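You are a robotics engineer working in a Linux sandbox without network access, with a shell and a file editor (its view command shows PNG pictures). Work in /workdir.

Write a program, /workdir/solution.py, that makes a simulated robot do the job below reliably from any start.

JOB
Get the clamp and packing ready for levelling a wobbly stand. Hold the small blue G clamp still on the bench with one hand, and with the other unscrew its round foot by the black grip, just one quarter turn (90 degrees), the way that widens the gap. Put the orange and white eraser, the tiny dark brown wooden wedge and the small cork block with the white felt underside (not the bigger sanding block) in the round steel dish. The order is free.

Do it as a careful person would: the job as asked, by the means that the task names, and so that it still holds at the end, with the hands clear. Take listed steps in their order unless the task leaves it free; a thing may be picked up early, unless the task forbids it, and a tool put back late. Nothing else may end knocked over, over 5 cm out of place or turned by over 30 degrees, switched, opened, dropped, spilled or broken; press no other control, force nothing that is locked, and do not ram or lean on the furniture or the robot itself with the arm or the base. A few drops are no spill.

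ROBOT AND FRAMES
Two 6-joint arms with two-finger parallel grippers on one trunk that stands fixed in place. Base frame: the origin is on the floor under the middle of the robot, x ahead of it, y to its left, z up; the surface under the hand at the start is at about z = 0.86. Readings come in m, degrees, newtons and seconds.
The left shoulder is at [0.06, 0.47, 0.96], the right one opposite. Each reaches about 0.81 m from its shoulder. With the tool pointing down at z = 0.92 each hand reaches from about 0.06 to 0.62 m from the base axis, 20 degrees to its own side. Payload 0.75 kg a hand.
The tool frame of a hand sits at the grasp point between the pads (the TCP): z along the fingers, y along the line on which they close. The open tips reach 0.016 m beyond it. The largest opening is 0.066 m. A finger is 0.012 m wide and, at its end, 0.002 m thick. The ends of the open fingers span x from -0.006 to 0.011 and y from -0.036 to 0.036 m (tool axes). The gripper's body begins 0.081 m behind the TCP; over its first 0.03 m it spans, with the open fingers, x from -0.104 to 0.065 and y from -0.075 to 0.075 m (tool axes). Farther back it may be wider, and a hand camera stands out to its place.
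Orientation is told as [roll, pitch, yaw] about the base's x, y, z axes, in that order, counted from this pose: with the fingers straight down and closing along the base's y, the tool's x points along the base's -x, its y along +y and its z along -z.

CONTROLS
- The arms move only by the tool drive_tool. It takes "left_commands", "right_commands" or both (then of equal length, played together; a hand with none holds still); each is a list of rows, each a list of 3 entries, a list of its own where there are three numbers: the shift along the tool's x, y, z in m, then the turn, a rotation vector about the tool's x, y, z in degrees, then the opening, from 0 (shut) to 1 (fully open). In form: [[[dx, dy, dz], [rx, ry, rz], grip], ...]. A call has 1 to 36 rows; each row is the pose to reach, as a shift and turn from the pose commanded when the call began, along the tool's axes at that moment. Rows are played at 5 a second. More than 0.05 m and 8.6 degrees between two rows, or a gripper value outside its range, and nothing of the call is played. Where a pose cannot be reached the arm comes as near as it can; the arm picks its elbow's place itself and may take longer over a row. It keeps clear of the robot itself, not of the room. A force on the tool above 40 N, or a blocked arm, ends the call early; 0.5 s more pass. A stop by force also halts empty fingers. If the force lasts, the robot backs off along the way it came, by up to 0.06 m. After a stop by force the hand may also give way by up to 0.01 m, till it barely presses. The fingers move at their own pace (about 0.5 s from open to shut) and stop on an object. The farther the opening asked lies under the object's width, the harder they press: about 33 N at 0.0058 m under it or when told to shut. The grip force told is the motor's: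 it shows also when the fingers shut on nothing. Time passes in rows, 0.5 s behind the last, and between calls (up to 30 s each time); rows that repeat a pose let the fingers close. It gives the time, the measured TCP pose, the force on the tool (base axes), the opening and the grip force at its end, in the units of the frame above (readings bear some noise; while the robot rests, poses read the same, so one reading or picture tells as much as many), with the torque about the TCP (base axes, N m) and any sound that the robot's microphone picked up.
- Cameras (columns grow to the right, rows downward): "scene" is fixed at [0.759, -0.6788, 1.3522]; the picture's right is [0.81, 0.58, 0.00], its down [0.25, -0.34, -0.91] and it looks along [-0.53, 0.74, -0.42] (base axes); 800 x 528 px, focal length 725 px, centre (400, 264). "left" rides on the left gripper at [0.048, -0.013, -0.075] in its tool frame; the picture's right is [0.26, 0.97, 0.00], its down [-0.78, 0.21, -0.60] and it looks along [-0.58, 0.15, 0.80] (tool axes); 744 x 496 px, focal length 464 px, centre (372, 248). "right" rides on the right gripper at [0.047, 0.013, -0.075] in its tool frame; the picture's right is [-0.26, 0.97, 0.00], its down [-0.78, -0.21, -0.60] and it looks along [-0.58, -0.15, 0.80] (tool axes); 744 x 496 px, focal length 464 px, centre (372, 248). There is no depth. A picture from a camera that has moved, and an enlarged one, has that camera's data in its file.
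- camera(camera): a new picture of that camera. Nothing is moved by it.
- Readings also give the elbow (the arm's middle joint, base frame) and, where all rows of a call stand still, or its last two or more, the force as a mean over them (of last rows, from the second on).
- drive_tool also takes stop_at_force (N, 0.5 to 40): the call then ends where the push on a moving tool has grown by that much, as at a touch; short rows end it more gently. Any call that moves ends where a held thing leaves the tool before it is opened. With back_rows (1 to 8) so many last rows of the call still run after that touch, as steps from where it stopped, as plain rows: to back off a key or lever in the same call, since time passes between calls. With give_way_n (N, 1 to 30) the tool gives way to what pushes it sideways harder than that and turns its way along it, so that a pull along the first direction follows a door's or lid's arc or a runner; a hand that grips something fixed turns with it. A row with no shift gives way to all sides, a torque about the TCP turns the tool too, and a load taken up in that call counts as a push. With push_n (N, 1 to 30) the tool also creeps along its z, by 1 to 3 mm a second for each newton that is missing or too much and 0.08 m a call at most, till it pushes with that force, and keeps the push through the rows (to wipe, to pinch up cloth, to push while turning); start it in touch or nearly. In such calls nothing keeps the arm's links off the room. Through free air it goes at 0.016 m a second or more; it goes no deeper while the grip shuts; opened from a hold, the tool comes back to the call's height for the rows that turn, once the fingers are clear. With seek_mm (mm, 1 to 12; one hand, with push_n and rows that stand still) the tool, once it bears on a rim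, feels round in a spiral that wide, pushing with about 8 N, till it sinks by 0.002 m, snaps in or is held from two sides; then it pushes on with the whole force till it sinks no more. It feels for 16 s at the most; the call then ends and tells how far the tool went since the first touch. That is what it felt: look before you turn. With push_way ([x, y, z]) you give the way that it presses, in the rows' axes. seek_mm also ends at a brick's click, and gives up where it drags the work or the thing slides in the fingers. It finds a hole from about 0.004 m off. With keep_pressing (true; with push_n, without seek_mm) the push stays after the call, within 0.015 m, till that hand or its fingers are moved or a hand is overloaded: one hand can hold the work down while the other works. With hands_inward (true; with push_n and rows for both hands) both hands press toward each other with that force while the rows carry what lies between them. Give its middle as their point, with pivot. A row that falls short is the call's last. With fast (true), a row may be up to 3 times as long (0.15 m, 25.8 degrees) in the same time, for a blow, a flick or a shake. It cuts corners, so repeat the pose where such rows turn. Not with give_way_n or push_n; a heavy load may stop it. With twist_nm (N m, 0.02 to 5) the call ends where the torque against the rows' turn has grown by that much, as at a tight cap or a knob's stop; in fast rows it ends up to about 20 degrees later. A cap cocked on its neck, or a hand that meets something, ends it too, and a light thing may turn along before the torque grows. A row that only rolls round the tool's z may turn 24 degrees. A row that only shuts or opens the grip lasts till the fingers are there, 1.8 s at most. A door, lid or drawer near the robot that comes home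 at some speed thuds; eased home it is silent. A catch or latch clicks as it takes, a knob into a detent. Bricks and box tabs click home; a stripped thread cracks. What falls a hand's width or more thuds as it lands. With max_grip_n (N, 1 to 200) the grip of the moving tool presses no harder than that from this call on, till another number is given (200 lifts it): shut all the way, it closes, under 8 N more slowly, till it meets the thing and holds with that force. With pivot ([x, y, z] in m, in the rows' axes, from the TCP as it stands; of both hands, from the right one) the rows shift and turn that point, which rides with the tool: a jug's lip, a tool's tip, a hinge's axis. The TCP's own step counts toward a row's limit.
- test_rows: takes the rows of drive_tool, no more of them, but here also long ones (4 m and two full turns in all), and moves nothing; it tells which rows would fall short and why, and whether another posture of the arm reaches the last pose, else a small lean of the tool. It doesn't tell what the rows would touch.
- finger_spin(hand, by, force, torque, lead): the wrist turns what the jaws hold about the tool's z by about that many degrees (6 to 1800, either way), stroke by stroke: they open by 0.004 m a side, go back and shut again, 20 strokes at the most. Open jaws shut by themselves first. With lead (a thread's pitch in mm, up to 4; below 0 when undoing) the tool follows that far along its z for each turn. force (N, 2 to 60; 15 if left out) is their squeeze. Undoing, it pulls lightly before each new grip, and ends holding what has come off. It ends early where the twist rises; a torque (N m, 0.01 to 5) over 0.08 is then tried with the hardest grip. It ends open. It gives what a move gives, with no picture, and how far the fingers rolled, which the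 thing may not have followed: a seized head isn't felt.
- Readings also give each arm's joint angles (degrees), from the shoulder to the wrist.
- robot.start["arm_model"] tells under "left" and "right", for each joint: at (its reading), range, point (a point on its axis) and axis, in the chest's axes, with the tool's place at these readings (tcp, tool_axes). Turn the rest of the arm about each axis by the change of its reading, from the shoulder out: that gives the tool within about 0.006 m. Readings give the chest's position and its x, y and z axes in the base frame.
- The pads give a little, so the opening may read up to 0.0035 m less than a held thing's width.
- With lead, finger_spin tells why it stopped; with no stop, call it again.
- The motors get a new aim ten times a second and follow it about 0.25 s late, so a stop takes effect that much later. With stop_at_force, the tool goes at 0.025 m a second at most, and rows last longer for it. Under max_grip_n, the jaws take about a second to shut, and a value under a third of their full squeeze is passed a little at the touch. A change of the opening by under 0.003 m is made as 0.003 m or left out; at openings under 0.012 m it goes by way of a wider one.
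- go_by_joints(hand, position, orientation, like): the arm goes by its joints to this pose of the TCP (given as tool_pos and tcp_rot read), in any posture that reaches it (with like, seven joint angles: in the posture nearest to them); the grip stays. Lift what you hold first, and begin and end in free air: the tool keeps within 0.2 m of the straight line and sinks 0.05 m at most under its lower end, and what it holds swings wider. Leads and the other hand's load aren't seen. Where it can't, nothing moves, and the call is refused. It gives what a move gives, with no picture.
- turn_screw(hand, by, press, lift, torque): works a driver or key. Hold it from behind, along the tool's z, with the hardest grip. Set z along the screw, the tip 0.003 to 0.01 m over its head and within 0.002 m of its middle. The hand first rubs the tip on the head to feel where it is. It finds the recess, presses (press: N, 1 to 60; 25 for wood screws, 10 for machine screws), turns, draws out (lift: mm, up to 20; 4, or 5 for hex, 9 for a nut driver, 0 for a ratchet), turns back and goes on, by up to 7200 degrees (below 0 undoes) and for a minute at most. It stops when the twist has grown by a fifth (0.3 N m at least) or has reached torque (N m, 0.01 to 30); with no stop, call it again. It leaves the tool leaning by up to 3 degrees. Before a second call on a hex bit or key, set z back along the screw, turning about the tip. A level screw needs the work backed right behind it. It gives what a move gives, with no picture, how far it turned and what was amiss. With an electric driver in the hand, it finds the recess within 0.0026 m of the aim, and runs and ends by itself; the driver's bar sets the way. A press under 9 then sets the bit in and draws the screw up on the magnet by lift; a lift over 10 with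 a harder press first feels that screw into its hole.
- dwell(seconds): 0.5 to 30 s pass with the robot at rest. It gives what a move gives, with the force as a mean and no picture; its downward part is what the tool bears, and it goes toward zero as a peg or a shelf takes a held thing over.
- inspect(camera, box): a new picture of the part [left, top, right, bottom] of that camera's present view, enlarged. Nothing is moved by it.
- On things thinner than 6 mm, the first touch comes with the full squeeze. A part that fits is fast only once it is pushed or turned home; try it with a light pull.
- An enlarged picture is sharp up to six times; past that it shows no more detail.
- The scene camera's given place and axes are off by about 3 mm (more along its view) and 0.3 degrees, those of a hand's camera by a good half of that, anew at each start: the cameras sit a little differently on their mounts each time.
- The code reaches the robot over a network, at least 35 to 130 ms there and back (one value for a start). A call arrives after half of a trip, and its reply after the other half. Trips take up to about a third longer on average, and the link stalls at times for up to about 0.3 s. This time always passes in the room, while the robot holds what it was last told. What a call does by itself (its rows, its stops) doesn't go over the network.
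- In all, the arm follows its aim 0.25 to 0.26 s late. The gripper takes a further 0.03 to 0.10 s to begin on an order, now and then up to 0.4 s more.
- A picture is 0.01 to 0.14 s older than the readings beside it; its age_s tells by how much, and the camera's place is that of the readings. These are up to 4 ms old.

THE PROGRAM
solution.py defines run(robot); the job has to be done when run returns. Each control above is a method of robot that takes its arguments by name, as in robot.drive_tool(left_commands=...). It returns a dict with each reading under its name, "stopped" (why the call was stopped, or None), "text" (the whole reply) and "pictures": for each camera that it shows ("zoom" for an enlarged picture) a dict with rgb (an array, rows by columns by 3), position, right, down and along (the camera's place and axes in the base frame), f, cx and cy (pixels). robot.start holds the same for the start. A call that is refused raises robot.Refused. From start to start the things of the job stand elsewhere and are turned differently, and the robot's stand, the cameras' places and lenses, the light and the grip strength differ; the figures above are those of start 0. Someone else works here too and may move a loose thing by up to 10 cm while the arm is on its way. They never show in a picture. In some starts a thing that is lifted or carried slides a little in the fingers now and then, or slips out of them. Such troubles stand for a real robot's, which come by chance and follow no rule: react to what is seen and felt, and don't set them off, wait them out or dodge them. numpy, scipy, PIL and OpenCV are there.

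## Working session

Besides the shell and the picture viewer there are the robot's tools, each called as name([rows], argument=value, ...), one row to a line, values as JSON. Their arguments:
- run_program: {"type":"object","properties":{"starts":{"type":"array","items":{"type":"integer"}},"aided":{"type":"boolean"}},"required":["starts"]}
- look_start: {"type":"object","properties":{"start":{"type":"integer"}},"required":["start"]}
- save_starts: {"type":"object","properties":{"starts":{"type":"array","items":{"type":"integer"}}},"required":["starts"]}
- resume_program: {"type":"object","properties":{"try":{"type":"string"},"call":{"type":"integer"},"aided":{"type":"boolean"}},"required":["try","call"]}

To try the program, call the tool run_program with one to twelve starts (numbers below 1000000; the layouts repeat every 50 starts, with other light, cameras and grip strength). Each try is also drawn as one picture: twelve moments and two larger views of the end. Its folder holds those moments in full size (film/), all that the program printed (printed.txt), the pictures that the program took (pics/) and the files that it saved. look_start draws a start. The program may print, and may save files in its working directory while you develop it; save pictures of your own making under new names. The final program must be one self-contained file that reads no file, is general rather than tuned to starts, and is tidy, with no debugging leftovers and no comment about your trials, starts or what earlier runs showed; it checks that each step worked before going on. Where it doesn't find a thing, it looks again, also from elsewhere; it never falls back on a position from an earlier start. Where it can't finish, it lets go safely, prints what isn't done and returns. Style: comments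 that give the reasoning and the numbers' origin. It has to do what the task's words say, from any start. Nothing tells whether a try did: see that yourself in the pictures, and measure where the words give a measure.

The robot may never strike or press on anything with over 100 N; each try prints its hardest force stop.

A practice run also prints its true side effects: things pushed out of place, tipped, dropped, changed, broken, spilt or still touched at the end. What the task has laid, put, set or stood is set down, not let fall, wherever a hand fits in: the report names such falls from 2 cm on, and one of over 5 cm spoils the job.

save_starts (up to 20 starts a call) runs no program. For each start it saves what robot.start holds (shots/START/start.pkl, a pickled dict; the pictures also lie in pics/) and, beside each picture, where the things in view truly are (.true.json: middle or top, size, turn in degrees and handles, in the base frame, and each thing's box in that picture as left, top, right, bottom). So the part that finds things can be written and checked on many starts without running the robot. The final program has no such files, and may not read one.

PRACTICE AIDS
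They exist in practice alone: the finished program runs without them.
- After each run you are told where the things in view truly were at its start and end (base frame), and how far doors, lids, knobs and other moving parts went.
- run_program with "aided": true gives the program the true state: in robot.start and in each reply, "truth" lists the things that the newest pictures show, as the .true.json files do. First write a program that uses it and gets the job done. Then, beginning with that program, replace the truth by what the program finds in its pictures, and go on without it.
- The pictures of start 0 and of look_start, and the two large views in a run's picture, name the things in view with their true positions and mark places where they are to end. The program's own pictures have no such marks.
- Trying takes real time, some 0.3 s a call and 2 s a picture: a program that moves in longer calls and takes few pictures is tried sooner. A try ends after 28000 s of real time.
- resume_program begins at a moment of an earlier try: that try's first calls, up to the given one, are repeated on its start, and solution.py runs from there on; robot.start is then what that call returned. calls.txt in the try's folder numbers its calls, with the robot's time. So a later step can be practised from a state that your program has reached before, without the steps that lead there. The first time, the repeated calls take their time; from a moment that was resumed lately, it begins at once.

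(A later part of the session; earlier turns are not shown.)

```bash
cd /workdir; cat src/30_vision.py src/35_search.py
```

```text
# ---------------------------------------------------------------------- vision
# A colour is told by three numbers from the logarithms of R, G and B, each counted from the
# bench's own colour in the same picture, which takes out exposure and colour cast.
COLOUR_AXES = np.array([[1, 0, -1],              # warmth
                        [-1, 2, -1],             # yellow against red
                        [1 / 3, 1 / 3, 1 / 3]], np.float32)      # brightness
WOOD = np.array([0.42, 0.03])            # the bench's usual warmth and yellowness
#COLOURS
GREYS = ("white", "steel", "black")      # these overlap, so they are not told from each other


def likelihood(colours, material):
    total = 0.0
    for weight, *numbers in COLOURS[material]:
        (w, y, b), spread, (y_on_w, b_on_w) = numbers[:3], numbers[3:6], numbers[6:]
        warm = colours[..., 0] - w
        misfit = ((warm / spread[0]) ** 2
                  + ((colours[..., 1] - y - y_on_w * warm) / spread[1]) ** 2
                  + ((colours[..., 2] - b - b_on_w * warm) / spread[2]) ** 2)
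        # Student's tails: a strange light lowers the likelihood without ruling the material out.
        total = total + weight / float(np.prod(spread)) * (1 + misfit / 7) ** -5
    return total


def camera_pose(picture):
    axes = np.array([picture["right"], picture["down"], picture["along"]]).T
    return pose(picture["position"], Rotation.from_matrix(axes).as_matrix())


class View:
    """A picture, its camera's pose in the base frame, and the pixels that are covered."""

    def __init__(self, picture, tool=None, mount=None, covers=()):
        """A hand's camera sits at `mount` on `tool`. covers: (parts, pose) that block the view."""
        self.f, self.centre = picture["f"], np.array([picture["cx"], picture["cy"]]) - 0.5
        self.camera = camera_pose(picture) if tool is None else tool @ mount
        # How far the camera may be from there (m, radians), as a shift and turn of the pivot:
        # the scene camera's stated error, or that of a hand's readings.
        self.pivot = self.camera if tool is None else tool
        self.spread = np.repeat((0.003, 0.005) if tool is None else (0.0035, 0.04), 3)
        smooth = cv2.GaussianBlur(picture["rgb"].astype(np.float32), (0, 0), 0.8)
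        self.colours = np.log(smooth + 8) @ COLOUR_AXES.T      # + 8 keeps dark grain small
        self.covered = np.zeros(self.colours.shape[:2], np.uint8)
        for parts, where in covers:
            self.cover(parts, where)
        rows, columns = np.nonzero(self.covered[::4, ::4] == 0)
        bench = on_bench(self.on_level(4 * np.c_[columns, rows], BENCH), -0.04)
        sample = self.colours[4 * rows, 4 * columns][bench if bench.sum() > 200 else ...]
        wood = np.r_[WOOD, np.percentile(sample[:, 2], 70)]
        for width in (2.5, 1.5, 1.0):    # home in on the commonest wood colour
            near = (np.abs(sample - wood) < width * np.array([0.07, 0.035, 0.35])).all(1)
            if near.sum() > 200:
                wood = np.median(sample[near], 0)
        self.colours -= wood.astype(np.float32)
        self.shares, self.likelihoods = {}, None

    def share(self, material):
        """For each pixel the chance that it shows this material."""
        if material not in self.shares:
            if self.likelihoods is None:
                soft = cv2.GaussianBlur(self.colours, (0, 0), 1.0)
                self.likelihoods = {m: likelihood(soft, m) for m in COLOURS}
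            rivals = [m for m in COLOURS if m == material or not (m in GREYS and material in GREYS)]
            total = sum(self.likelihoods[m] for m in rivals) + ANY_COLOUR
            self.shares[material] = (self.likelihoods[material] / total).astype(np.float32)
        return self.shares[material]

    def pixels(self, points):
        """Pixels of points given in the camera's frame."""
        return points[..., :2] / np.maximum(points[..., 2:], 0.005) * self.f + self.centre

    def project(self, points):
        return self.pixels(apply(inv(self.camera), np.atleast_2d(points)))

    def on_level(self, pixels, z):
        """Where the pixels' rays meet the height z; NaN if they don't."""
        flat = (np.atleast_2d(pixels) - self.centre) / self.f
        rays = np.c_[flat, np.ones(len(flat))] @ self.camera[:3, :3].T
        length = (z - self.camera[2, 3]) / np.where(rays[:, 2] < -0.03, rays[:, 2], np.nan)
        return self.camera[:3, 3] + rays * length[:, None]

    def hull(self, part, in_camera):
        return cv2.convexHull(self.pixels(apply(in_camera, part.corners)).astype(np.float32))[:, 0]

    def cover(self, parts, where, margin=6):
        """Mark the pixels behind these parts, and a margin, as telling nothing."""
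        in_camera = inv(self.camera) @ where
        for part in parts:
            if apply(in_camera, part.corners)[:, 2].min() > 0.005:
                hull = self.hull(part, in_camera).astype(np.int32)
                cv2.fillConvexPoly(self.covered, hull, 1)
                cv2.polylines(self.covered, [hull], True, 1, 2 * margin + 1)

    def sample(self, image, pixels, outside=0.0):
        at = pixels.astype(np.float32)
        return cv2.remap(image, at[..., 0], at[..., 1], cv2.INTER_LINEAR, borderValue=outside)


def outline(view, parts, in_camera, count=140):
    """Points spread along the parts' common outline: their places on the model, outward
    normals in the picture, the parts' rounding and materials."""
    hulls = []
    for part in parts:
        at = view.pixels(apply(in_camera, part.corners)).astype(np.float32)
        order = cv2.convexHull(at, returnPoints=False)[:, 0]
        along = np.roll(at[order], -1, 0) - at[order]
        lengths = np.maximum(norm(along, axis=1), 1e-6)
        hulls.append((order, at[order], lengths, along[:, ::-1] * [1, -1] / lengths[:, None]))
    spacing = sum(h[2].sum() for h in hulls) / count
    radii = [p.rounding * view.f / max(apply(in_camera, p.corners)[:, 2].mean(), 0.005)
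             for p in parts]
    found = []
    for i, (part, (order, _, lengths, normals)) in enumerate(zip(parts, hulls)):
        ends = np.cumsum(lengths)
        way = np.arange(spacing / 2, ends[-1], spacing)
        edge = np.searchsorted(ends, way)
        s = 1 - ((ends[edge] - way) / lengths[edge])[:, None]
        points = part.corners[order[edge]] * (1 - s) + part.corners[np.roll(order, -1)[edge]] * s
        beside = view.pixels(apply(in_camera, points)) + normals[edge] * (radii[i] + 1.5)
        free = np.ones(len(way), bool)
        for j, (_, corners, _, outward) in enumerate(hulls):
            if j != i:
                free &= ((beside[:, None] - corners) * outward).sum(-1).max(1) > radii[j] + 0.5
        found.append((points[free], normals[edge][free], np.full(free.sum(), part.rounding),
                      np.full(free.sum(), part.material)))
    return [np.concatenate(column) for column in zip(*found)]


def edges(view, at, normals, materials, reach):
    """For each outline point: how far out along its normal (px) the material ends, how clearly
    (0 to 1), and whether the place can be seen at all."""
    step, n, band = max(0.5, reach / 10), 10, 5
    ticks = np.arange(-n - band, n + band + 1)
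    rays = at[:, None] + normals[:, None] * (step * ticks)[:, None]
    lines = [rays + k * (normals[:, ::-1] * [1, -1])[:, None] for k in (-1.5, 0, 1.5)]
    colours = sum(view.sample(view.colours, l) for l in lines) / 3
    share = np.zeros(rays.shape[:2])
    for material in set(materials):
        rows = materials == material
        share[rows] = sum(view.sample(view.share(material), l[rows]) for l in lines) / 3
    covered = view.sample(view.covered, rays, 1) > 0
    covered = ndimage.maximum_filter1d(covered, 5, axis=1)[:, band:-band]
    # The material has to end there, and the colour has to change sharply.
    ends = ndimage.correlate1d(share, np.r_[np.ones(band), 0, -np.ones(band)] / band, axis=1)
    ends = np.maximum(ends[:, band:-band], 0) * ~covered
    change = norm(np.gradient(colours, axis=1) * [1, 1.5, 1], axis=-1)[:, band:-band]
    score = ends * change * np.exp(-0.5 * (ticks[band:-band] / n) ** 2)
    best = np.clip(score.argmax(1), 1, 2 * n - 1)
    rows = np.arange(len(at))
    a, b, c = (score[rows, best + k] for k in (-1, 0, 1))
    between = np.clip((a - c) / (2 * np.minimum(a - 2 * b + c, -1e-9)), -0.5, 0.5)
    return (best - n + between) * step, ends[rows, best], ~covered[:, n]


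def fit(view, parts, placing, spread, reaches):
    """Lay the parts' outline on the picture's edges. placing(x) gives the parts' pose in the
    camera's frame; x is held to zero as firmly as `spread` says. Returns x, the share of the
    visible outline that lies on an edge, and the share of the outline that is visible."""
    x, firmness = np.zeros(len(spread)), np.diag(spread ** -2)
    nudges = np.diag(1e-4 * spread)
    for reach in reaches:
        points, normals, rounding, materials = outline(view, parts, placing(x))
        if len(points) < 10:
            return x, 0.0, 0.0

        def places(y):
            seen = apply(placing(y), points)
            return view.pixels(seen) + normals * (rounding * view.f / seen[:, 2])[:, None]

        at = places(x)
        offset, clarity, visible = edges(view, at, normals, materials, reach)
        slopes = np.stack([((places(x + d) - at) * normals).sum(1) / d.sum() for d in nudges], 1)
        left = offset
        for tolerance in (reach, reach / 3, reach / 5):
            # Errors along one edge go together, so a point counts as if it were 3 px uncertain.
            weights = clarity / (1 + (left / max(tolerance, 0.8)) ** 2) ** 2 / 9
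            total = slopes.T @ (weights[:, None] * slopes) + firmness
            change = np.linalg.solve(total, slopes.T @ (weights * offset) - firmness @ x)
            left = offset - slopes @ change
        x = x + change
    on_edge = np.minimum(2 * clarity, 1) / (1 + (left / (0.6 * reach)) ** 4)
    return x, float(on_edge[visible].sum() / max(visible.sum(), 1)), visible.mean()


def silhouette(view, parts, in_camera, to_small, size):
    """The parts drawn from back to front on a small picture: a mask for each material."""
    masks = {p.material: np.zeros((size, size), np.float32) for p in parts}
    for part in sorted(parts, key=lambda p: -apply(in_camera, p.corners)[:, 2].mean()):
        hull = np.clip(16 * to_small(view.hull(part, in_camera)), -1e5, 1e5).astype(np.int32)
        for material, mask in masks.items():
            cv2.fillConvexPoly(mask, hull, float(material == part.material), shift=4)
    return masks


def spots(view, shape, level, wanted, count=5):
    """Places on the bench where the picture has a patch of the shape's colour and rough size."""
    (x0, y0), (x1, y1) = WORK_AREA
    step, height = 0.005, level + shape.middle[2]
    grid = np.moveaxis(np.mgrid[x0:x1:step, y0:y1:step, height:height + 1], 0, -1)[:, :, 0]
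    share = view.sample(view.share(shape.material) * (view.covered == 0), view.project(grid))
    rays = grid - view.camera[:3, 3]
    share *= rays[..., 2] < -0.2 * norm(rays, axis=-1)      # flatter rays smear a thing out
    radius = shape.radius / step
    peaks = (ndimage.gaussian_filter(share, radius / 2)
             - 0.8 * ndimage.gaussian_filter(share, radius * 1.5))
    top = (peaks == ndimage.maximum_filter(peaks, int(2 * radius))) & (peaks > 0.08)
    return list(filter(wanted, grid[top][np.argsort(-peaks[top])]))[:count]


def matches(view, shape, spot, level, count=3):
    """The poses near a spot whose silhouettes match the colours best, on any side and turned
    any way. The picture is scaled down to 10 px for the shape's radius."""
    size, half = 110, 35
    scale = 10 * norm(spot - view.camera[:3, 3]) / (shape.radius * view.f)
    middle = view.project(spot)[0]
    pixels = middle + (np.dstack(np.meshgrid(*[np.arange(size)] * 2)) - size / 2) / scale
    visible = np.float32(view.sample(view.covered, pixels, 1) == 0)
    shares = {p.material: view.sample(view.share(p.material), pixels) * visible
              for p in shape.parts}

    def total(image, mask):
        return cv2.matchTemplate(image, mask, cv2.TM_CCORR)

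    found = []
    for rest, yaw in itertools.product(shape.rests, range(0, 360, 360 if shape is DISH else 15)):
        lying = turn("z", yaw) @ rest
        own = apply(lying, shape.middle[None])[0]
        lying = shifted(lying, np.r_[spot[:2] - own[:2], level])
        masks = silhouette(view, shape.parts, inv(view.camera) @ lying,
                           lambda at: (at - middle) * scale + half, 2 * half)
        whole = sum(masks.values())
        halo = cv2.dilate(whole, np.ones((7, 7))) - whole
        # The tenth added below the line keeps a pose from winning by being hidden.
        score = (sum(total(shares[m], masks[m]) for m in masks)
                 / (total(visible, whole) + 0.1 * whole.sum() + 1)
                 - total(shares[shape.material], halo) / (total(visible, halo) + 1))
        _, best, _, corner = cv2.minMaxLoc(score)
        there = view.on_level(middle + (np.array(corner) + half - size / 2) / scale, spot[2])[0]
        if best > 0.25 and on_bench(there):
            found.append((best - 0.05 * (rest is not shape.rests[0]), shifted(lying, there - spot)))
    found.sort(key=lambda f: -f[0])
    return [f[1] for f in found[:count] if f[0] > found[0][0] - 0.1]


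Sighting = collections.namedtuple("Sighting", "pose error quality visible")


def small_pose(x):
    return pose(x[:3], Rotation.from_rotvec(x[3:]).as_matrix())


def filling(view, parts, in_camera):
    """The share of the visible silhouette that has the colours it should."""
    at = np.concatenate([view.hull(p, in_camera) for p in parts])
    low, size = at.min(0), 48
    scale = size / np.ptp(at, axis=0).max()
    pixels = low + np.dstack(np.meshgrid(*[np.arange(size)] * 2)) / scale
    visible = view.sample(view.covered, pixels, 1) == 0
    masks = silhouette(view, parts, in_camera, lambda p: (p - low) * scale, size)
    right = sum((view.sample(view.share(m), pixels) * masks[m])[visible].sum() for m in masks)
    return right / (sum(masks.values())[visible].sum() + 1)


def sight(view, parts, guess, leeway=None):
    """Fit parts that lie near the guess: their place and heading on the level, together with
    the error of the camera's pose. `leeway` stands in for the view's own spread."""
    leeway = view.spread if leeway is None else np.array(leeway)
    mount = inv(view.camera) @ view.pivot

    def lying(x):
        return shifted(turn("z", np.degrees(x[2])) @ pose(axes=guess[:3, :3]),
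                       guess[:3, 3] + [x[0], x[1], 0])

    def placing(x):
        return mount @ inv(small_pose(x[3:])) @ inv(view.pivot) @ lying(x)

    # Edges are looked for within 12 mm at first and within 1.3 mm at last.
    per_metre = view.f / norm(guess[:3, 3] - view.camera[:3, 3])
    reaches = np.clip(per_metre * np.array([12, 8, 5, 3, 2, 1.3]) / 1000, 3, 50)
    x, on_edge, visible = fit(view, parts, placing, np.r_[0.03, 0.03, 0.5, leeway], reaches)
    strain = np.sum((x[3:] / leeway) ** 2)       # a thing of another size needs a wrong camera
    filled = min(1.0, 0.4 + filling(view, parts, placing(x)))
    return Sighting(lying(x), small_pose(x[3:]), on_edge * filled / (1 + (strain / 25) ** 2),
                    visible)


def merit(sighting):
    return sighting.quality * min(1.0, 0.3 + sighting.visible)


def search(view, shape, level=BENCH, wanted=lambda spot: True):
    """Sightings of the shape anywhere in the picture, the best first."""
    found = []
    for spot in spots(view, shape, level, wanted):
        tried = [sight(view, shape.parts, guess) for guess in matches(view, shape, spot, level)]
        found += sorted(tried, key=merit)[-1:]
    return sorted(found, key=merit, reverse=True)


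def grip_angle(view, clamp, expected):
    """The grip's turn about the screw, from the steps in brightness between its flats. An
    octagon repeats every 45 degrees, so the answer is the one nearest to `expected`."""
    # Centre the model on the grip's own outline first: 0.2 mm sideways would be a degree.
    in_camera = inv(view.camera) @ clamp
    parts = [grip_part(expected)]
    x, _, _ = fit(view, parts, lambda x: in_camera @ pose(x), np.array([1, 2, 0.5]) / 1000,
                  (8, 5, 4))
    in_camera = in_camera @ pose(x)
    eye = inv(in_camera)[:3, 3] - GRIP_MIDDLE
    facing = np.degrees(np.arctan2(eye[2], eye[1]))
    # The edges lie on a cylinder round the screw. Unrolled, it shows them as straight steps.
    around, along = np.meshgrid(np.radians(facing + np.arange(-52, 52.1, 0.5)),
                                np.linspace(-0.017, 0.017, 60))
    points = GRIP_MIDDLE + np.stack([along, GRIP_RADIUS * np.cos(around),
                                     GRIP_RADIUS * np.sin(around)], -1)
    pixels = view.pixels(apply(in_camera, points))
    visible = view.sample(view.covered, pixels, 1).max(1) == 0
    if visible.sum() < 15:
        return None
    profile = view.sample(view.colours, pixels)[visible, :, 2].mean(0)
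    steps = np.abs(ndimage.gaussian_filter1d(profile, 3, order=1, mode="nearest")) ** 2
    phase = (steps * np.exp(8j * (around[0] - np.pi / 8))).sum() / (steps.sum() + 1e-12)
    if abs(phase) < 0.5:                 # the steps don't fall 45 degrees apart
        return None
    return expected + (np.degrees(np.angle(phase)) / 8 - expected + 22.5) % 45 - 22.5
```

```bash
cd /workdir; cat src/40_arm.py src/50_plan.py
```

```text
# ------------------------------------------------------------------------- arms
OPEN = 0.066                             # the widest opening
TRAVEL_HEIGHT = BENCH + 0.10             # a TCP this high clears all that lies in the work area


class Trouble(Exception):
    """A step didn't work out; the job goes on with a fresh look."""


class Arm:
    """Moves a hand to true poses. Two things lie between a command and the hand: the joints lag
    behind the command, which the readings show, and the hand is off its readings (`error`),
    which only its camera shows."""

    def __init__(self, robot, name):
        self.robot, self.name, self.side = robot, name, 1 if name == "left" else -1
        self.chain = Chain(robot.start["arm_model"][name], np.array(robot.start["chest position"]))
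        self.note(robot.start)
        self.mount = inv(self.reading) @ camera_pose(robot.start["pictures"][name])
        self.error, self.opening = np.eye(4), OPEN
        self.learned = np.zeros((2, 6))  # further lag of each joint, going down and going up
        self.aim = self.way = None       # the commanded pose; which way each joint went last

    def note(self, reply):
        axes = Rotation.from_euler("xyz", reply[self.name + "_tcp_rot"], degrees=True)
        self.reading = pose(reply[self.name + "_tool_pos"], axes.as_matrix() @ DOWN)
        self.gap = reply[self.name + "_finger_gap"]
        self.angles = reply[self.name + "_joint angles"]

    @property
    def tool(self):
        return self.reading @ self.error

    def covers(self):
        return finger_parts(self.gap) + HAND_BODY, self.tool

    def view(self, covers=()):
        picture = self.robot.camera(camera=self.name)["pictures"][self.name]
        self.reading = camera_pose(picture) @ inv(self.mount)
        return View(picture, self.tool, self.mount, [(finger_parts(self.gap), self.tool), *covers])

    def take_aim(self):
        """Rows count from the commanded pose, which isn't told at the start or after a stop.
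        go_by_joints sets a known one: a little higher, as the arm sags below it."""
        for lift in (0.015, 0.0):
            aim = shifted(self.reading, lift * UP)
            orientation = Rotation.from_matrix(aim[:3, :3] @ DOWN).as_euler("xyz", degrees=True)
            try:
                self.note(self.robot.go_by_joints(hand=self.name, position=aim[:3, 3].tolist(),
                                                  orientation=orientation.tolist(),
                                                  like=self.angles))
                break
            except self.robot.Refused:
                continue
        self.aim, self.way = aim, np.zeros(6)

    def play(self, aims):
        """Send commanded poses as rows, with the present opening."""
        for first in range(0, len(aims), 36):
            batch = np.array(aims[first:first + 36])
            rows = [[step[:3, 3].tolist(), rotvec(step[:3, :3]).tolist(), self.opening / OPEN]
                    for step in inv(self.aim) @ batch]
            reply = self.robot.drive_tool(**{self.name + "_commands": rows})
            self.note(reply)
            self.aim = batch[-1]
            if reply["stopped"]:
                self.aim = None
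                raise Trouble(f"the {self.name} arm was stopped: {reply['stopped']}")

    def lag(self, joints, way):
        """Degrees by which the command has to lead each joint: a part for weight and a part for
        friction, against the way it goes. Both were measured; the shoulder's grow with reach."""
        reach = norm((self.chain.forward(joints)[:3, 3] - self.chain.shoulder)[:2])
        weight = np.array([0, 3.35 * reach - 0.35, -0.31, 0, -0.1, 0])
        friction = np.array([0.16, 0.34 + 1.44 * reach, 0.34, 0.12, 0.19, 0.19])
        return weight + way * friction + np.abs(way) * self.learned[(way > 0) * 1, range(6)]

    def follow(self, tools, learn=True):
        """Go through these true poses, one a row. In free air, what is then left of the lag is
        learned for the next move."""
        if self.aim is None:
            self.take_aim()
        at, aims, moved = self.chain.inverse(self.reading), [self.aim], np.zeros(6, bool)
        for joints in self.chain.inverse(np.asarray(tools) @ inv(self.error)):
            joints[2] = max(joints[2], 8)                # never a quite straight elbow
            moves = np.abs(joints - at) > (0.05, 0.05, 0.07, 0.15, 0.15, 0.3)    # about 0.5 mm
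            self.way = np.where(moves, np.sign(joints - at), self.way)
            at, moved = np.where(moves, joints, at), moved | moves
            aims += list(line(aims[-1], self.chain.forward(at + self.lag(at, self.way)), 0.049, 8.4))
        self.play(aims[1:] + aims[-1:])
        if learn:
            left = np.clip(at - self.chain.inverse(self.reading), -0.5, 0.5)
            self.learned[(self.way > 0) * 1, range(6)] += 0.8 * left * moved
            self.learned = np.clip(self.learned, -1, 1)

    def straight(self, tool, step=0.012, learn=True):
        self.follow(line(self.tool, tool, step, 4), learn)

    def settle(self, tool, tolerance=0.0015):
        """Take up what the last move left."""
        for _ in range(2):
            if apart(self.tool, tool)[0] > tolerance:
                self.follow([tool])

    def swing(self, tool, step=0.03):
        """Go by the joints, which keeps the wrist within its range, but on an even height."""
        start, end = self.chain.inverse(self.reading), self.chain.inverse(tool @ inv(self.error))
        n = int(max(2, 1.4 * apart(self.tool, tool)[0] / step, np.abs(end - start).max() / 6))
        s = (1 - np.cos(np.pi * np.arange(1, n + 1) / n)) / 2        # a soft start and stop
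        tools = self.chain.forward(start + s[:, None] * (end - start)) @ self.error
        tools[:, 2, 3] = self.tool[2, 3] + s * (tool[2, 3] - self.tool[2, 3])
        self.follow(tools)

    def raised(self, tool, height):
        """The pose lifted to a height; where the arm is at full stretch, also drawn back."""
        inward = self.chain.shoulder - tool[:3, 3]
        inward = np.r_[inward[:2] / norm(inward[:2]), 0]
        ups = shifted(tool, max(height - tool[2, 3], 0) * UP + np.arange(16)[:, None] * 0.005 * inward)
        bends = self.chain.inverse(ups)[:, 2]
        return ups[np.argmax(bends >= min(20, bends.max()))]

    def rise(self, height=TRAVEL_HEIGHT):
        if self.tool[2, 3] < height - 0.01:
            self.straight(self.raised(self.tool, height), 0.02)

    def grip(self, opening):
        if self.aim is None:
            self.take_aim()
        self.opening = float(np.clip(opening, 0, OPEN))
        self.play([self.aim] * 3)

    def park(self):
        """High over its own side, out of the other arm's way."""
        self.rise()
        self.error = np.eye(4)
        home = pose([0.29, self.side * 0.40, BENCH + 0.22]) @ turn("z", -15 * self.side)
        if apart(self.tool, home @ pose(axes=DOWN))[0] > 0.03:
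            self.swing(home @ pose(axes=DOWN))

    def heading(self, point):
        return np.degrees(np.arctan2(*(point - self.chain.shoulder)[1::-1]))

    def distance(self, point):
        return norm((point - self.chain.shoulder)[:2])


# --------------------------------------------------------------------- planning
# Many poses of the hand are tried, and the cheapest is taken. A cost of 1 is about what it is
# worth to give up all the wanted room beside the fingers.
PADS = np.array([0.003, 0.0, 0.013])     # where the fingertips pinch, in the tool frame
BACK = np.array([0.15, 0.0, -1.0])       # the way back from a grasp; it keeps the thing in view
STATIONS = (0.075, 0.03)                 # how far back on it the hand stops to look
CLUTTER_HEIGHT = 0.035                   # of the sponge, tins and blocks that lie about


class Thing:
    def __init__(self, shape, where=None):
        self.shape, self.name, self.pose = shape, shape.name, where
        self.packed = False

    @property
    def middle(self):
        return apply(self.pose, self.shape.middle[None])[0]

    def distance(self, points):
        local = (points - self.pose[:3, 3]) @ self.pose[:3, :3]
        if self.shape is DISH:
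            return np.maximum(norm(local[..., :2], axis=-1) - DISH_RIM, local[..., 2] - DISH_HEIGHT)
        return np.min([part.distance(local) for part in self.shape.parts], 0)


def finger_points(gap, length=0.071):
    """Points along the edges of both fingers, this far from the tips, for the opening(s)."""
    z = 16 - np.arange(0, 1000 * length + 1, 7.1)
    x0, x1, y0, y1 = (np.interp(-z, -FINGER[:, 0], column) for column in FINGER.T[1:])
    one = np.concatenate([np.c_[x, y, z] for x in (x0, x1) for y in (y0, y1)]) / 1000
    one = one + np.multiply.outer(gap, [0, 0.5, 0])[..., None, :]
    return np.concatenate([one, one * [1, -1, 1]], -2)


BODY_POINTS = np.array([[x, y, part.high[2]] for part in HAND_BODY[:3]
                        for x in np.linspace(part.low[0], part.high[0], 4)
                        for y in np.linspace(part.low[1], part.high[1], 4)])


def combinations(*values):
    return np.array(list(itertools.product(*values)), float).T


def hand_axes(heading, roll, lean):
    """The fingers point down and `lean` on along the heading; `roll` tips them about it."""
    return turn("z", heading) @ turn("x", roll) @ turn("y", -lean) @ pose(axes=DOWN)


def lack(room, wanted):
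    """Cost of having less room than wanted: 1 at none, and steeply more for an overlap."""
    return np.maximum(1 - room / wanted, 0) ** 2


def stretch_cost(arm, *tools):
    """Joints within 12 degrees of their limits leave little for corrections."""
    slack = np.min([arm.chain.slack(t @ inv(arm.error)) for t in tools], 0)
    return np.where(slack < 0, np.inf, lack(slack, 12))


def body_cost(tools, obstacles):
    body = apply(tools, BODY_POINTS)
    cost = 0.5 * lack(body[..., 2].min(-1) - BENCH - CLUTTER_HEIGHT, 0.012)
    return cost + sum(2 * lack(thing.distance(body).min(-1), 0.012) for thing in obstacles)


def cheapest(costs, further):
    """Index and total of the best candidate. further(indices) adds costs that are slow to work
    out, so it is asked only while a candidate can still win."""
    order, best = np.argsort(costs), (None, np.inf)
    for first in range(0, len(order), 200):
        batch = order[first:first + 200]
        if not costs[batch[0]] < best[1]:
            break
        totals = costs[batch] + further(batch)
        if totals.min() < best[1]:
            best = batch[totals.argmin()], totals.min()
    return best


Grasp = collections.namedtuple("Grasp", "cost tool opening width")


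def best_grasp(arm, axes, points, heights, openings, widths, costs, obstacles):
    """Choose among pinches with these axes over these points, the lower fingertip at these
    heights. The way in has to be within reach and free, too."""
    tips = apply(axes, finger_points(openings, 0))[..., 2].min(-1)
    tools = pose(np.c_[(points - axes[:, :3, :3] @ PADS)[:, :2], heights - tips], axes[:, :3, :3])
    ways = [tools @ pose(back * BACK) for back in (0, 0.015, *STATIONS)]
    costs = costs + stretch_cost(arm, ways[0], ways[2])

    def crowding(batch):
        fingers = np.concatenate([apply(way[batch], finger_points(openings[batch]))
                                  for way in ways], 1)
        return (sum(lack(thing.distance(fingers).min(-1), 0.006) for thing in obstacles)
                + np.max([body_cost(way[batch], obstacles) for way in ways[::2]], 0))

    index, cost = cheapest(costs, crowding)
    if index is None:
        return Grasp(np.inf, None, 0, 0)
    return Grasp(cost, tools[index], openings[index], widths[index])


def needed_lean(arm, point):
    """The least outward lean with which the hand reaches down to a point."""
    leans = np.arange(0, 61, 5.0)
    tools = shifted(hand_axes(arm.heading(point), 0, leans), np.r_[point[:2], FLOOR + 0.02])
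    enough = arm.chain.inverse(tools)[:, 2] > 22
    return leans[np.argmax(enough)] if enough.any() else leans[-1]


def plan_pick(arm, thing, wanted_lean, obstacles):
    """Pinch a thing across its width. With the lean that the dish will need, it arrives flat.
    Far out, the hand may have to come askew; the jaws then turn the thing as they shut."""
    size = np.ptp(thing.shape.corners, axis=0)
    across = min((1, 2), key=lambda axis: abs(thing.pose[2, axis]))      # the level one
    heights = apply(thing.pose, thing.shape.corners)[:, 2]
    low, tall = max(heights.min(), BENCH), np.ptp(heights)
    flip, skew, roll, lean, along, depth, margin = combinations(
        (-90, 90), (0, -15, 15, -28, 28, -40, 40), (0, -7, 7, -14, 14), range(-10, 46, 5),
        (0, -0.14, 0.14, -0.28, 0.28), (0.021, 0.010), (0.008, 0.004))
    heading = np.degrees(np.arctan2(*thing.pose[1::-1, across])) + flip + skew
    weight = thing.shape.corners.mean(0) + thing.shape.heavy_end
    points = apply(thing.pose, weight + np.outer(along * size[0], [1, 0, 0]))
    slant = np.radians(np.abs(skew))
    openings = (size[across] + 0.011 * np.sin(slant)) / np.cos(slant) + 2 * margin
    costs = (np.abs(lean - wanted_lean) / 50 + np.abs(skew) / 20 + np.abs(roll) / 20
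             + 1.5 * np.abs(along) + 0.6 * (depth < 0.02) + 0.4 * (margin < 0.008)
             + np.where(openings > OPEN, np.inf, 0))
    return best_grasp(arm, hand_axes(heading, roll, lean), points,
                      low + np.maximum(tall - depth, 0.0025), openings,
                      np.full(len(costs), size[across]), costs, obstacles)


def plan_hold(arm, clamp, obstacles):
    """Pinch the clamp's back or its fixed jaw, away from the hand that turns the grip."""
    places = np.array([(x, 0.028, 0) for x in (-0.026, -0.012, 0.002)]      # x, y, direction
                      + [(-0.046, y, 90) for y in (-0.02, -0.005)])
    place, flip, roll, lean, margin = combinations(range(len(places)), (0, 180), (0, -7, 7),
                                                   range(-10, 46, 5), (0.008, 0.005))
    x, y, direction = places[place.astype(int)].T
    heading = np.degrees(np.arctan2(*clamp.pose[1::-1, 0])) + direction + flip
    costs = np.abs(lean - 20) / 50 + np.abs(roll) / 20 + 0.4 * (margin < 0.008)
    widths = np.full(len(costs), 0.0156)
    return best_grasp(arm, hand_axes(heading, roll, lean), apply(clamp.pose, np.c_[x, y, 0 * x]),
                      BENCH + 0.008, widths + 2 * margin, widths, costs, obstacles + [clamp])


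def on_grip(clamp, roll, lean):
    """The hand on the grip, rolled about the screw, pointing at the frame. The tips reach only
    3 mm past the axis, which is 12 mm up: the lower one has to stay off the bench."""
    axes = hand_axes(180, 0, lean)
    tips = apply(axes, finger_points(0.0, 0))[..., 2].min(-1)
    shift = np.concatenate([-(axes[..., :3, :3] @ PADS)[..., :2], -tips[..., None] - 0.003], -1)
    return clamp.pose @ pose(GRIP_MIDDLE) @ turn("x", roll) @ shifted(axes, shift)


Stroke = collections.namedtuple("Stroke", "cost roll lean sweep")


def plan_stroke(arm, clamp, angle, by, obstacles):
    """Roll and lean at which to take the grip, now at `angle`, to turn it on `by` degrees: on
    its flats and with the hand upright if the reach allows."""
    roll, lean = combinations(angle % 45 + np.arange(-90, 46, 7.5), range(0, 51, 5))
    ends = [on_grip(clamp, roll + part, lean) for part in (0, by)]
    sweep = np.stack(ends + [end @ pose(STATIONS[0] * BACK) for end in ends], 1)
    tipped = np.maximum(np.abs(roll), np.abs(roll + by))
    costs = (np.abs(lean - 25) / 50 + np.abs((roll - angle + 22.5) % 45 - 22.5) / 22.5
             + (tipped / 30) ** 4 + stretch_cost(arm, *sweep.swapaxes(0, 1))
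             + body_cost(sweep, obstacles).max(1))
    best = costs.argmin()
    return Stroke(costs[best], roll[best], lean[best], sweep[best])


Places = collections.namedtuple("Places", "shape costs tools lying outlines fingers")


def places_in_dish(arm, shape, held, opening, dish, obstacles):
    """Ways to set down a thing that sits at `held` in the hand: for each spot and heading in
    the dish, the cheapest. Only where nothing else reaches is it let go above the floor."""
    grid = [p for p in itertools.product(np.arange(-0.045, 0.046, 0.009), repeat=2)
            if norm(p) < 0.05]
    cell, swerve, roll, lean, drop = combinations(range(len(grid)), range(-40, 41, 20),
                                                  range(-20, 21, 10), range(0, 61, 5),
                                                  (0, 0.012, 0.028))
    axes = hand_axes(arm.heading(dish.middle) + swerve, roll, lean)
    corners = apply(axes @ held, shape.corners)
    middles = corners.mean(1)
    lowest = np.minimum(corners[..., 2].min(1),
                        apply(axes, finger_points(opening, 0))[..., 2].min(1))
    spot = dish.middle[:2] + np.array(grid)[cell.astype(int)]
    tools = shifted(axes, np.c_[spot - middles[:, :2], FLOOR + drop - lowest])
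    # How far its middle sinks when it is let go and falls flat.
    fall = drop + middles[:, 2] - lowest - np.ptp(shape.corners[:, 2]) / 2
    out = norm(apply(tools @ held, shape.corners)[..., :2] - dish.middle[:2], axis=-1).max(1)
    costs = (np.maximum(fall, 0) / 0.015) ** 2 + fall / 0.03 + 2 * lack(FLOOR_RADIUS - out, 0.007)
    keep = np.flatnonzero((costs < 12) & (fall < 0.042))
    costs[keep] += stretch_cost(arm, tools[keep])
    keep = keep[np.isfinite(costs[keep])]
    for batch in np.array_split(keep, len(keep) // 1000 + 1):
        fingers = apply(tools[batch], finger_points(opening))
        height = fingers[..., 2] - BENCH
        wall = np.interp(height, (FLOOR - BENCH, DISH_HEIGHT), (FLOOR_RADIUS, MOUTH_RADIUS))
        room = np.maximum(wall - norm(fingers[..., :2] - dish.middle[:2], axis=-1),
                          height - DISH_HEIGHT)
        costs[batch] += 2 * lack(room.min(1), 0.008) + body_cost(tools[batch], obstacles + [dish])
    keep = keep[np.argsort(costs[keep])]
    keep = keep[np.sort(np.unique(np.c_[cell, swerve][keep], axis=0, return_index=True)[1])][:200]
    things = tools[keep] @ held
    lying = shifted(turn("z", np.degrees(np.arctan2(things[:, 1, 0], things[:, 0, 0]))),
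                    np.c_[spot[keep], np.full(len(keep), FLOOR)])
    low, high = shape.corners.min(0), shape.corners.max(0)
    outline = np.array([[x, y, 0.006] for x in np.linspace(low[0], high[0], 9)
                        for y in np.linspace(low[1], high[1], 7)
                        if x in (low[0], high[0]) or y in (low[1], high[1])])
    return Places(shape, costs[keep], tools[keep], lying, apply(lying, outline),
                  apply(tools[keep], finger_points(opening, 0.036)))


def clash(places, thing):
    """Cost for each of the places of a thing that lies in the dish already."""
    return (2 * lack(thing.distance(places.outlines).min(-1), 0.006)
            + lack(thing.distance(places.fingers).min(-1), 0.005))


def plan_packing(turns, packed):
    """Index and cost of the first thing's place that leaves the best room for the later ones.
    The dish is small for all three with fingers between them."""
    total = 0.0
    for i, places in enumerate(turns):
        shape = [-1 if k == i else 1 for k in range(len(turns))]
        own = places.costs + sum(clash(places, thing) for thing in packed)
        total = total + np.float32(own).reshape(shape)
        for j, earlier in enumerate(turns[:i]):
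            pairs = np.float32([clash(places, Thing(earlier.shape, at)) for at in earlier.lying])
            total = total + pairs.reshape([len(t.costs) if k in (i, j) else 1
                                           for k, t in enumerate(turns)])
    return np.unravel_index(total.argmin(), total.shape), float(total.min())
```

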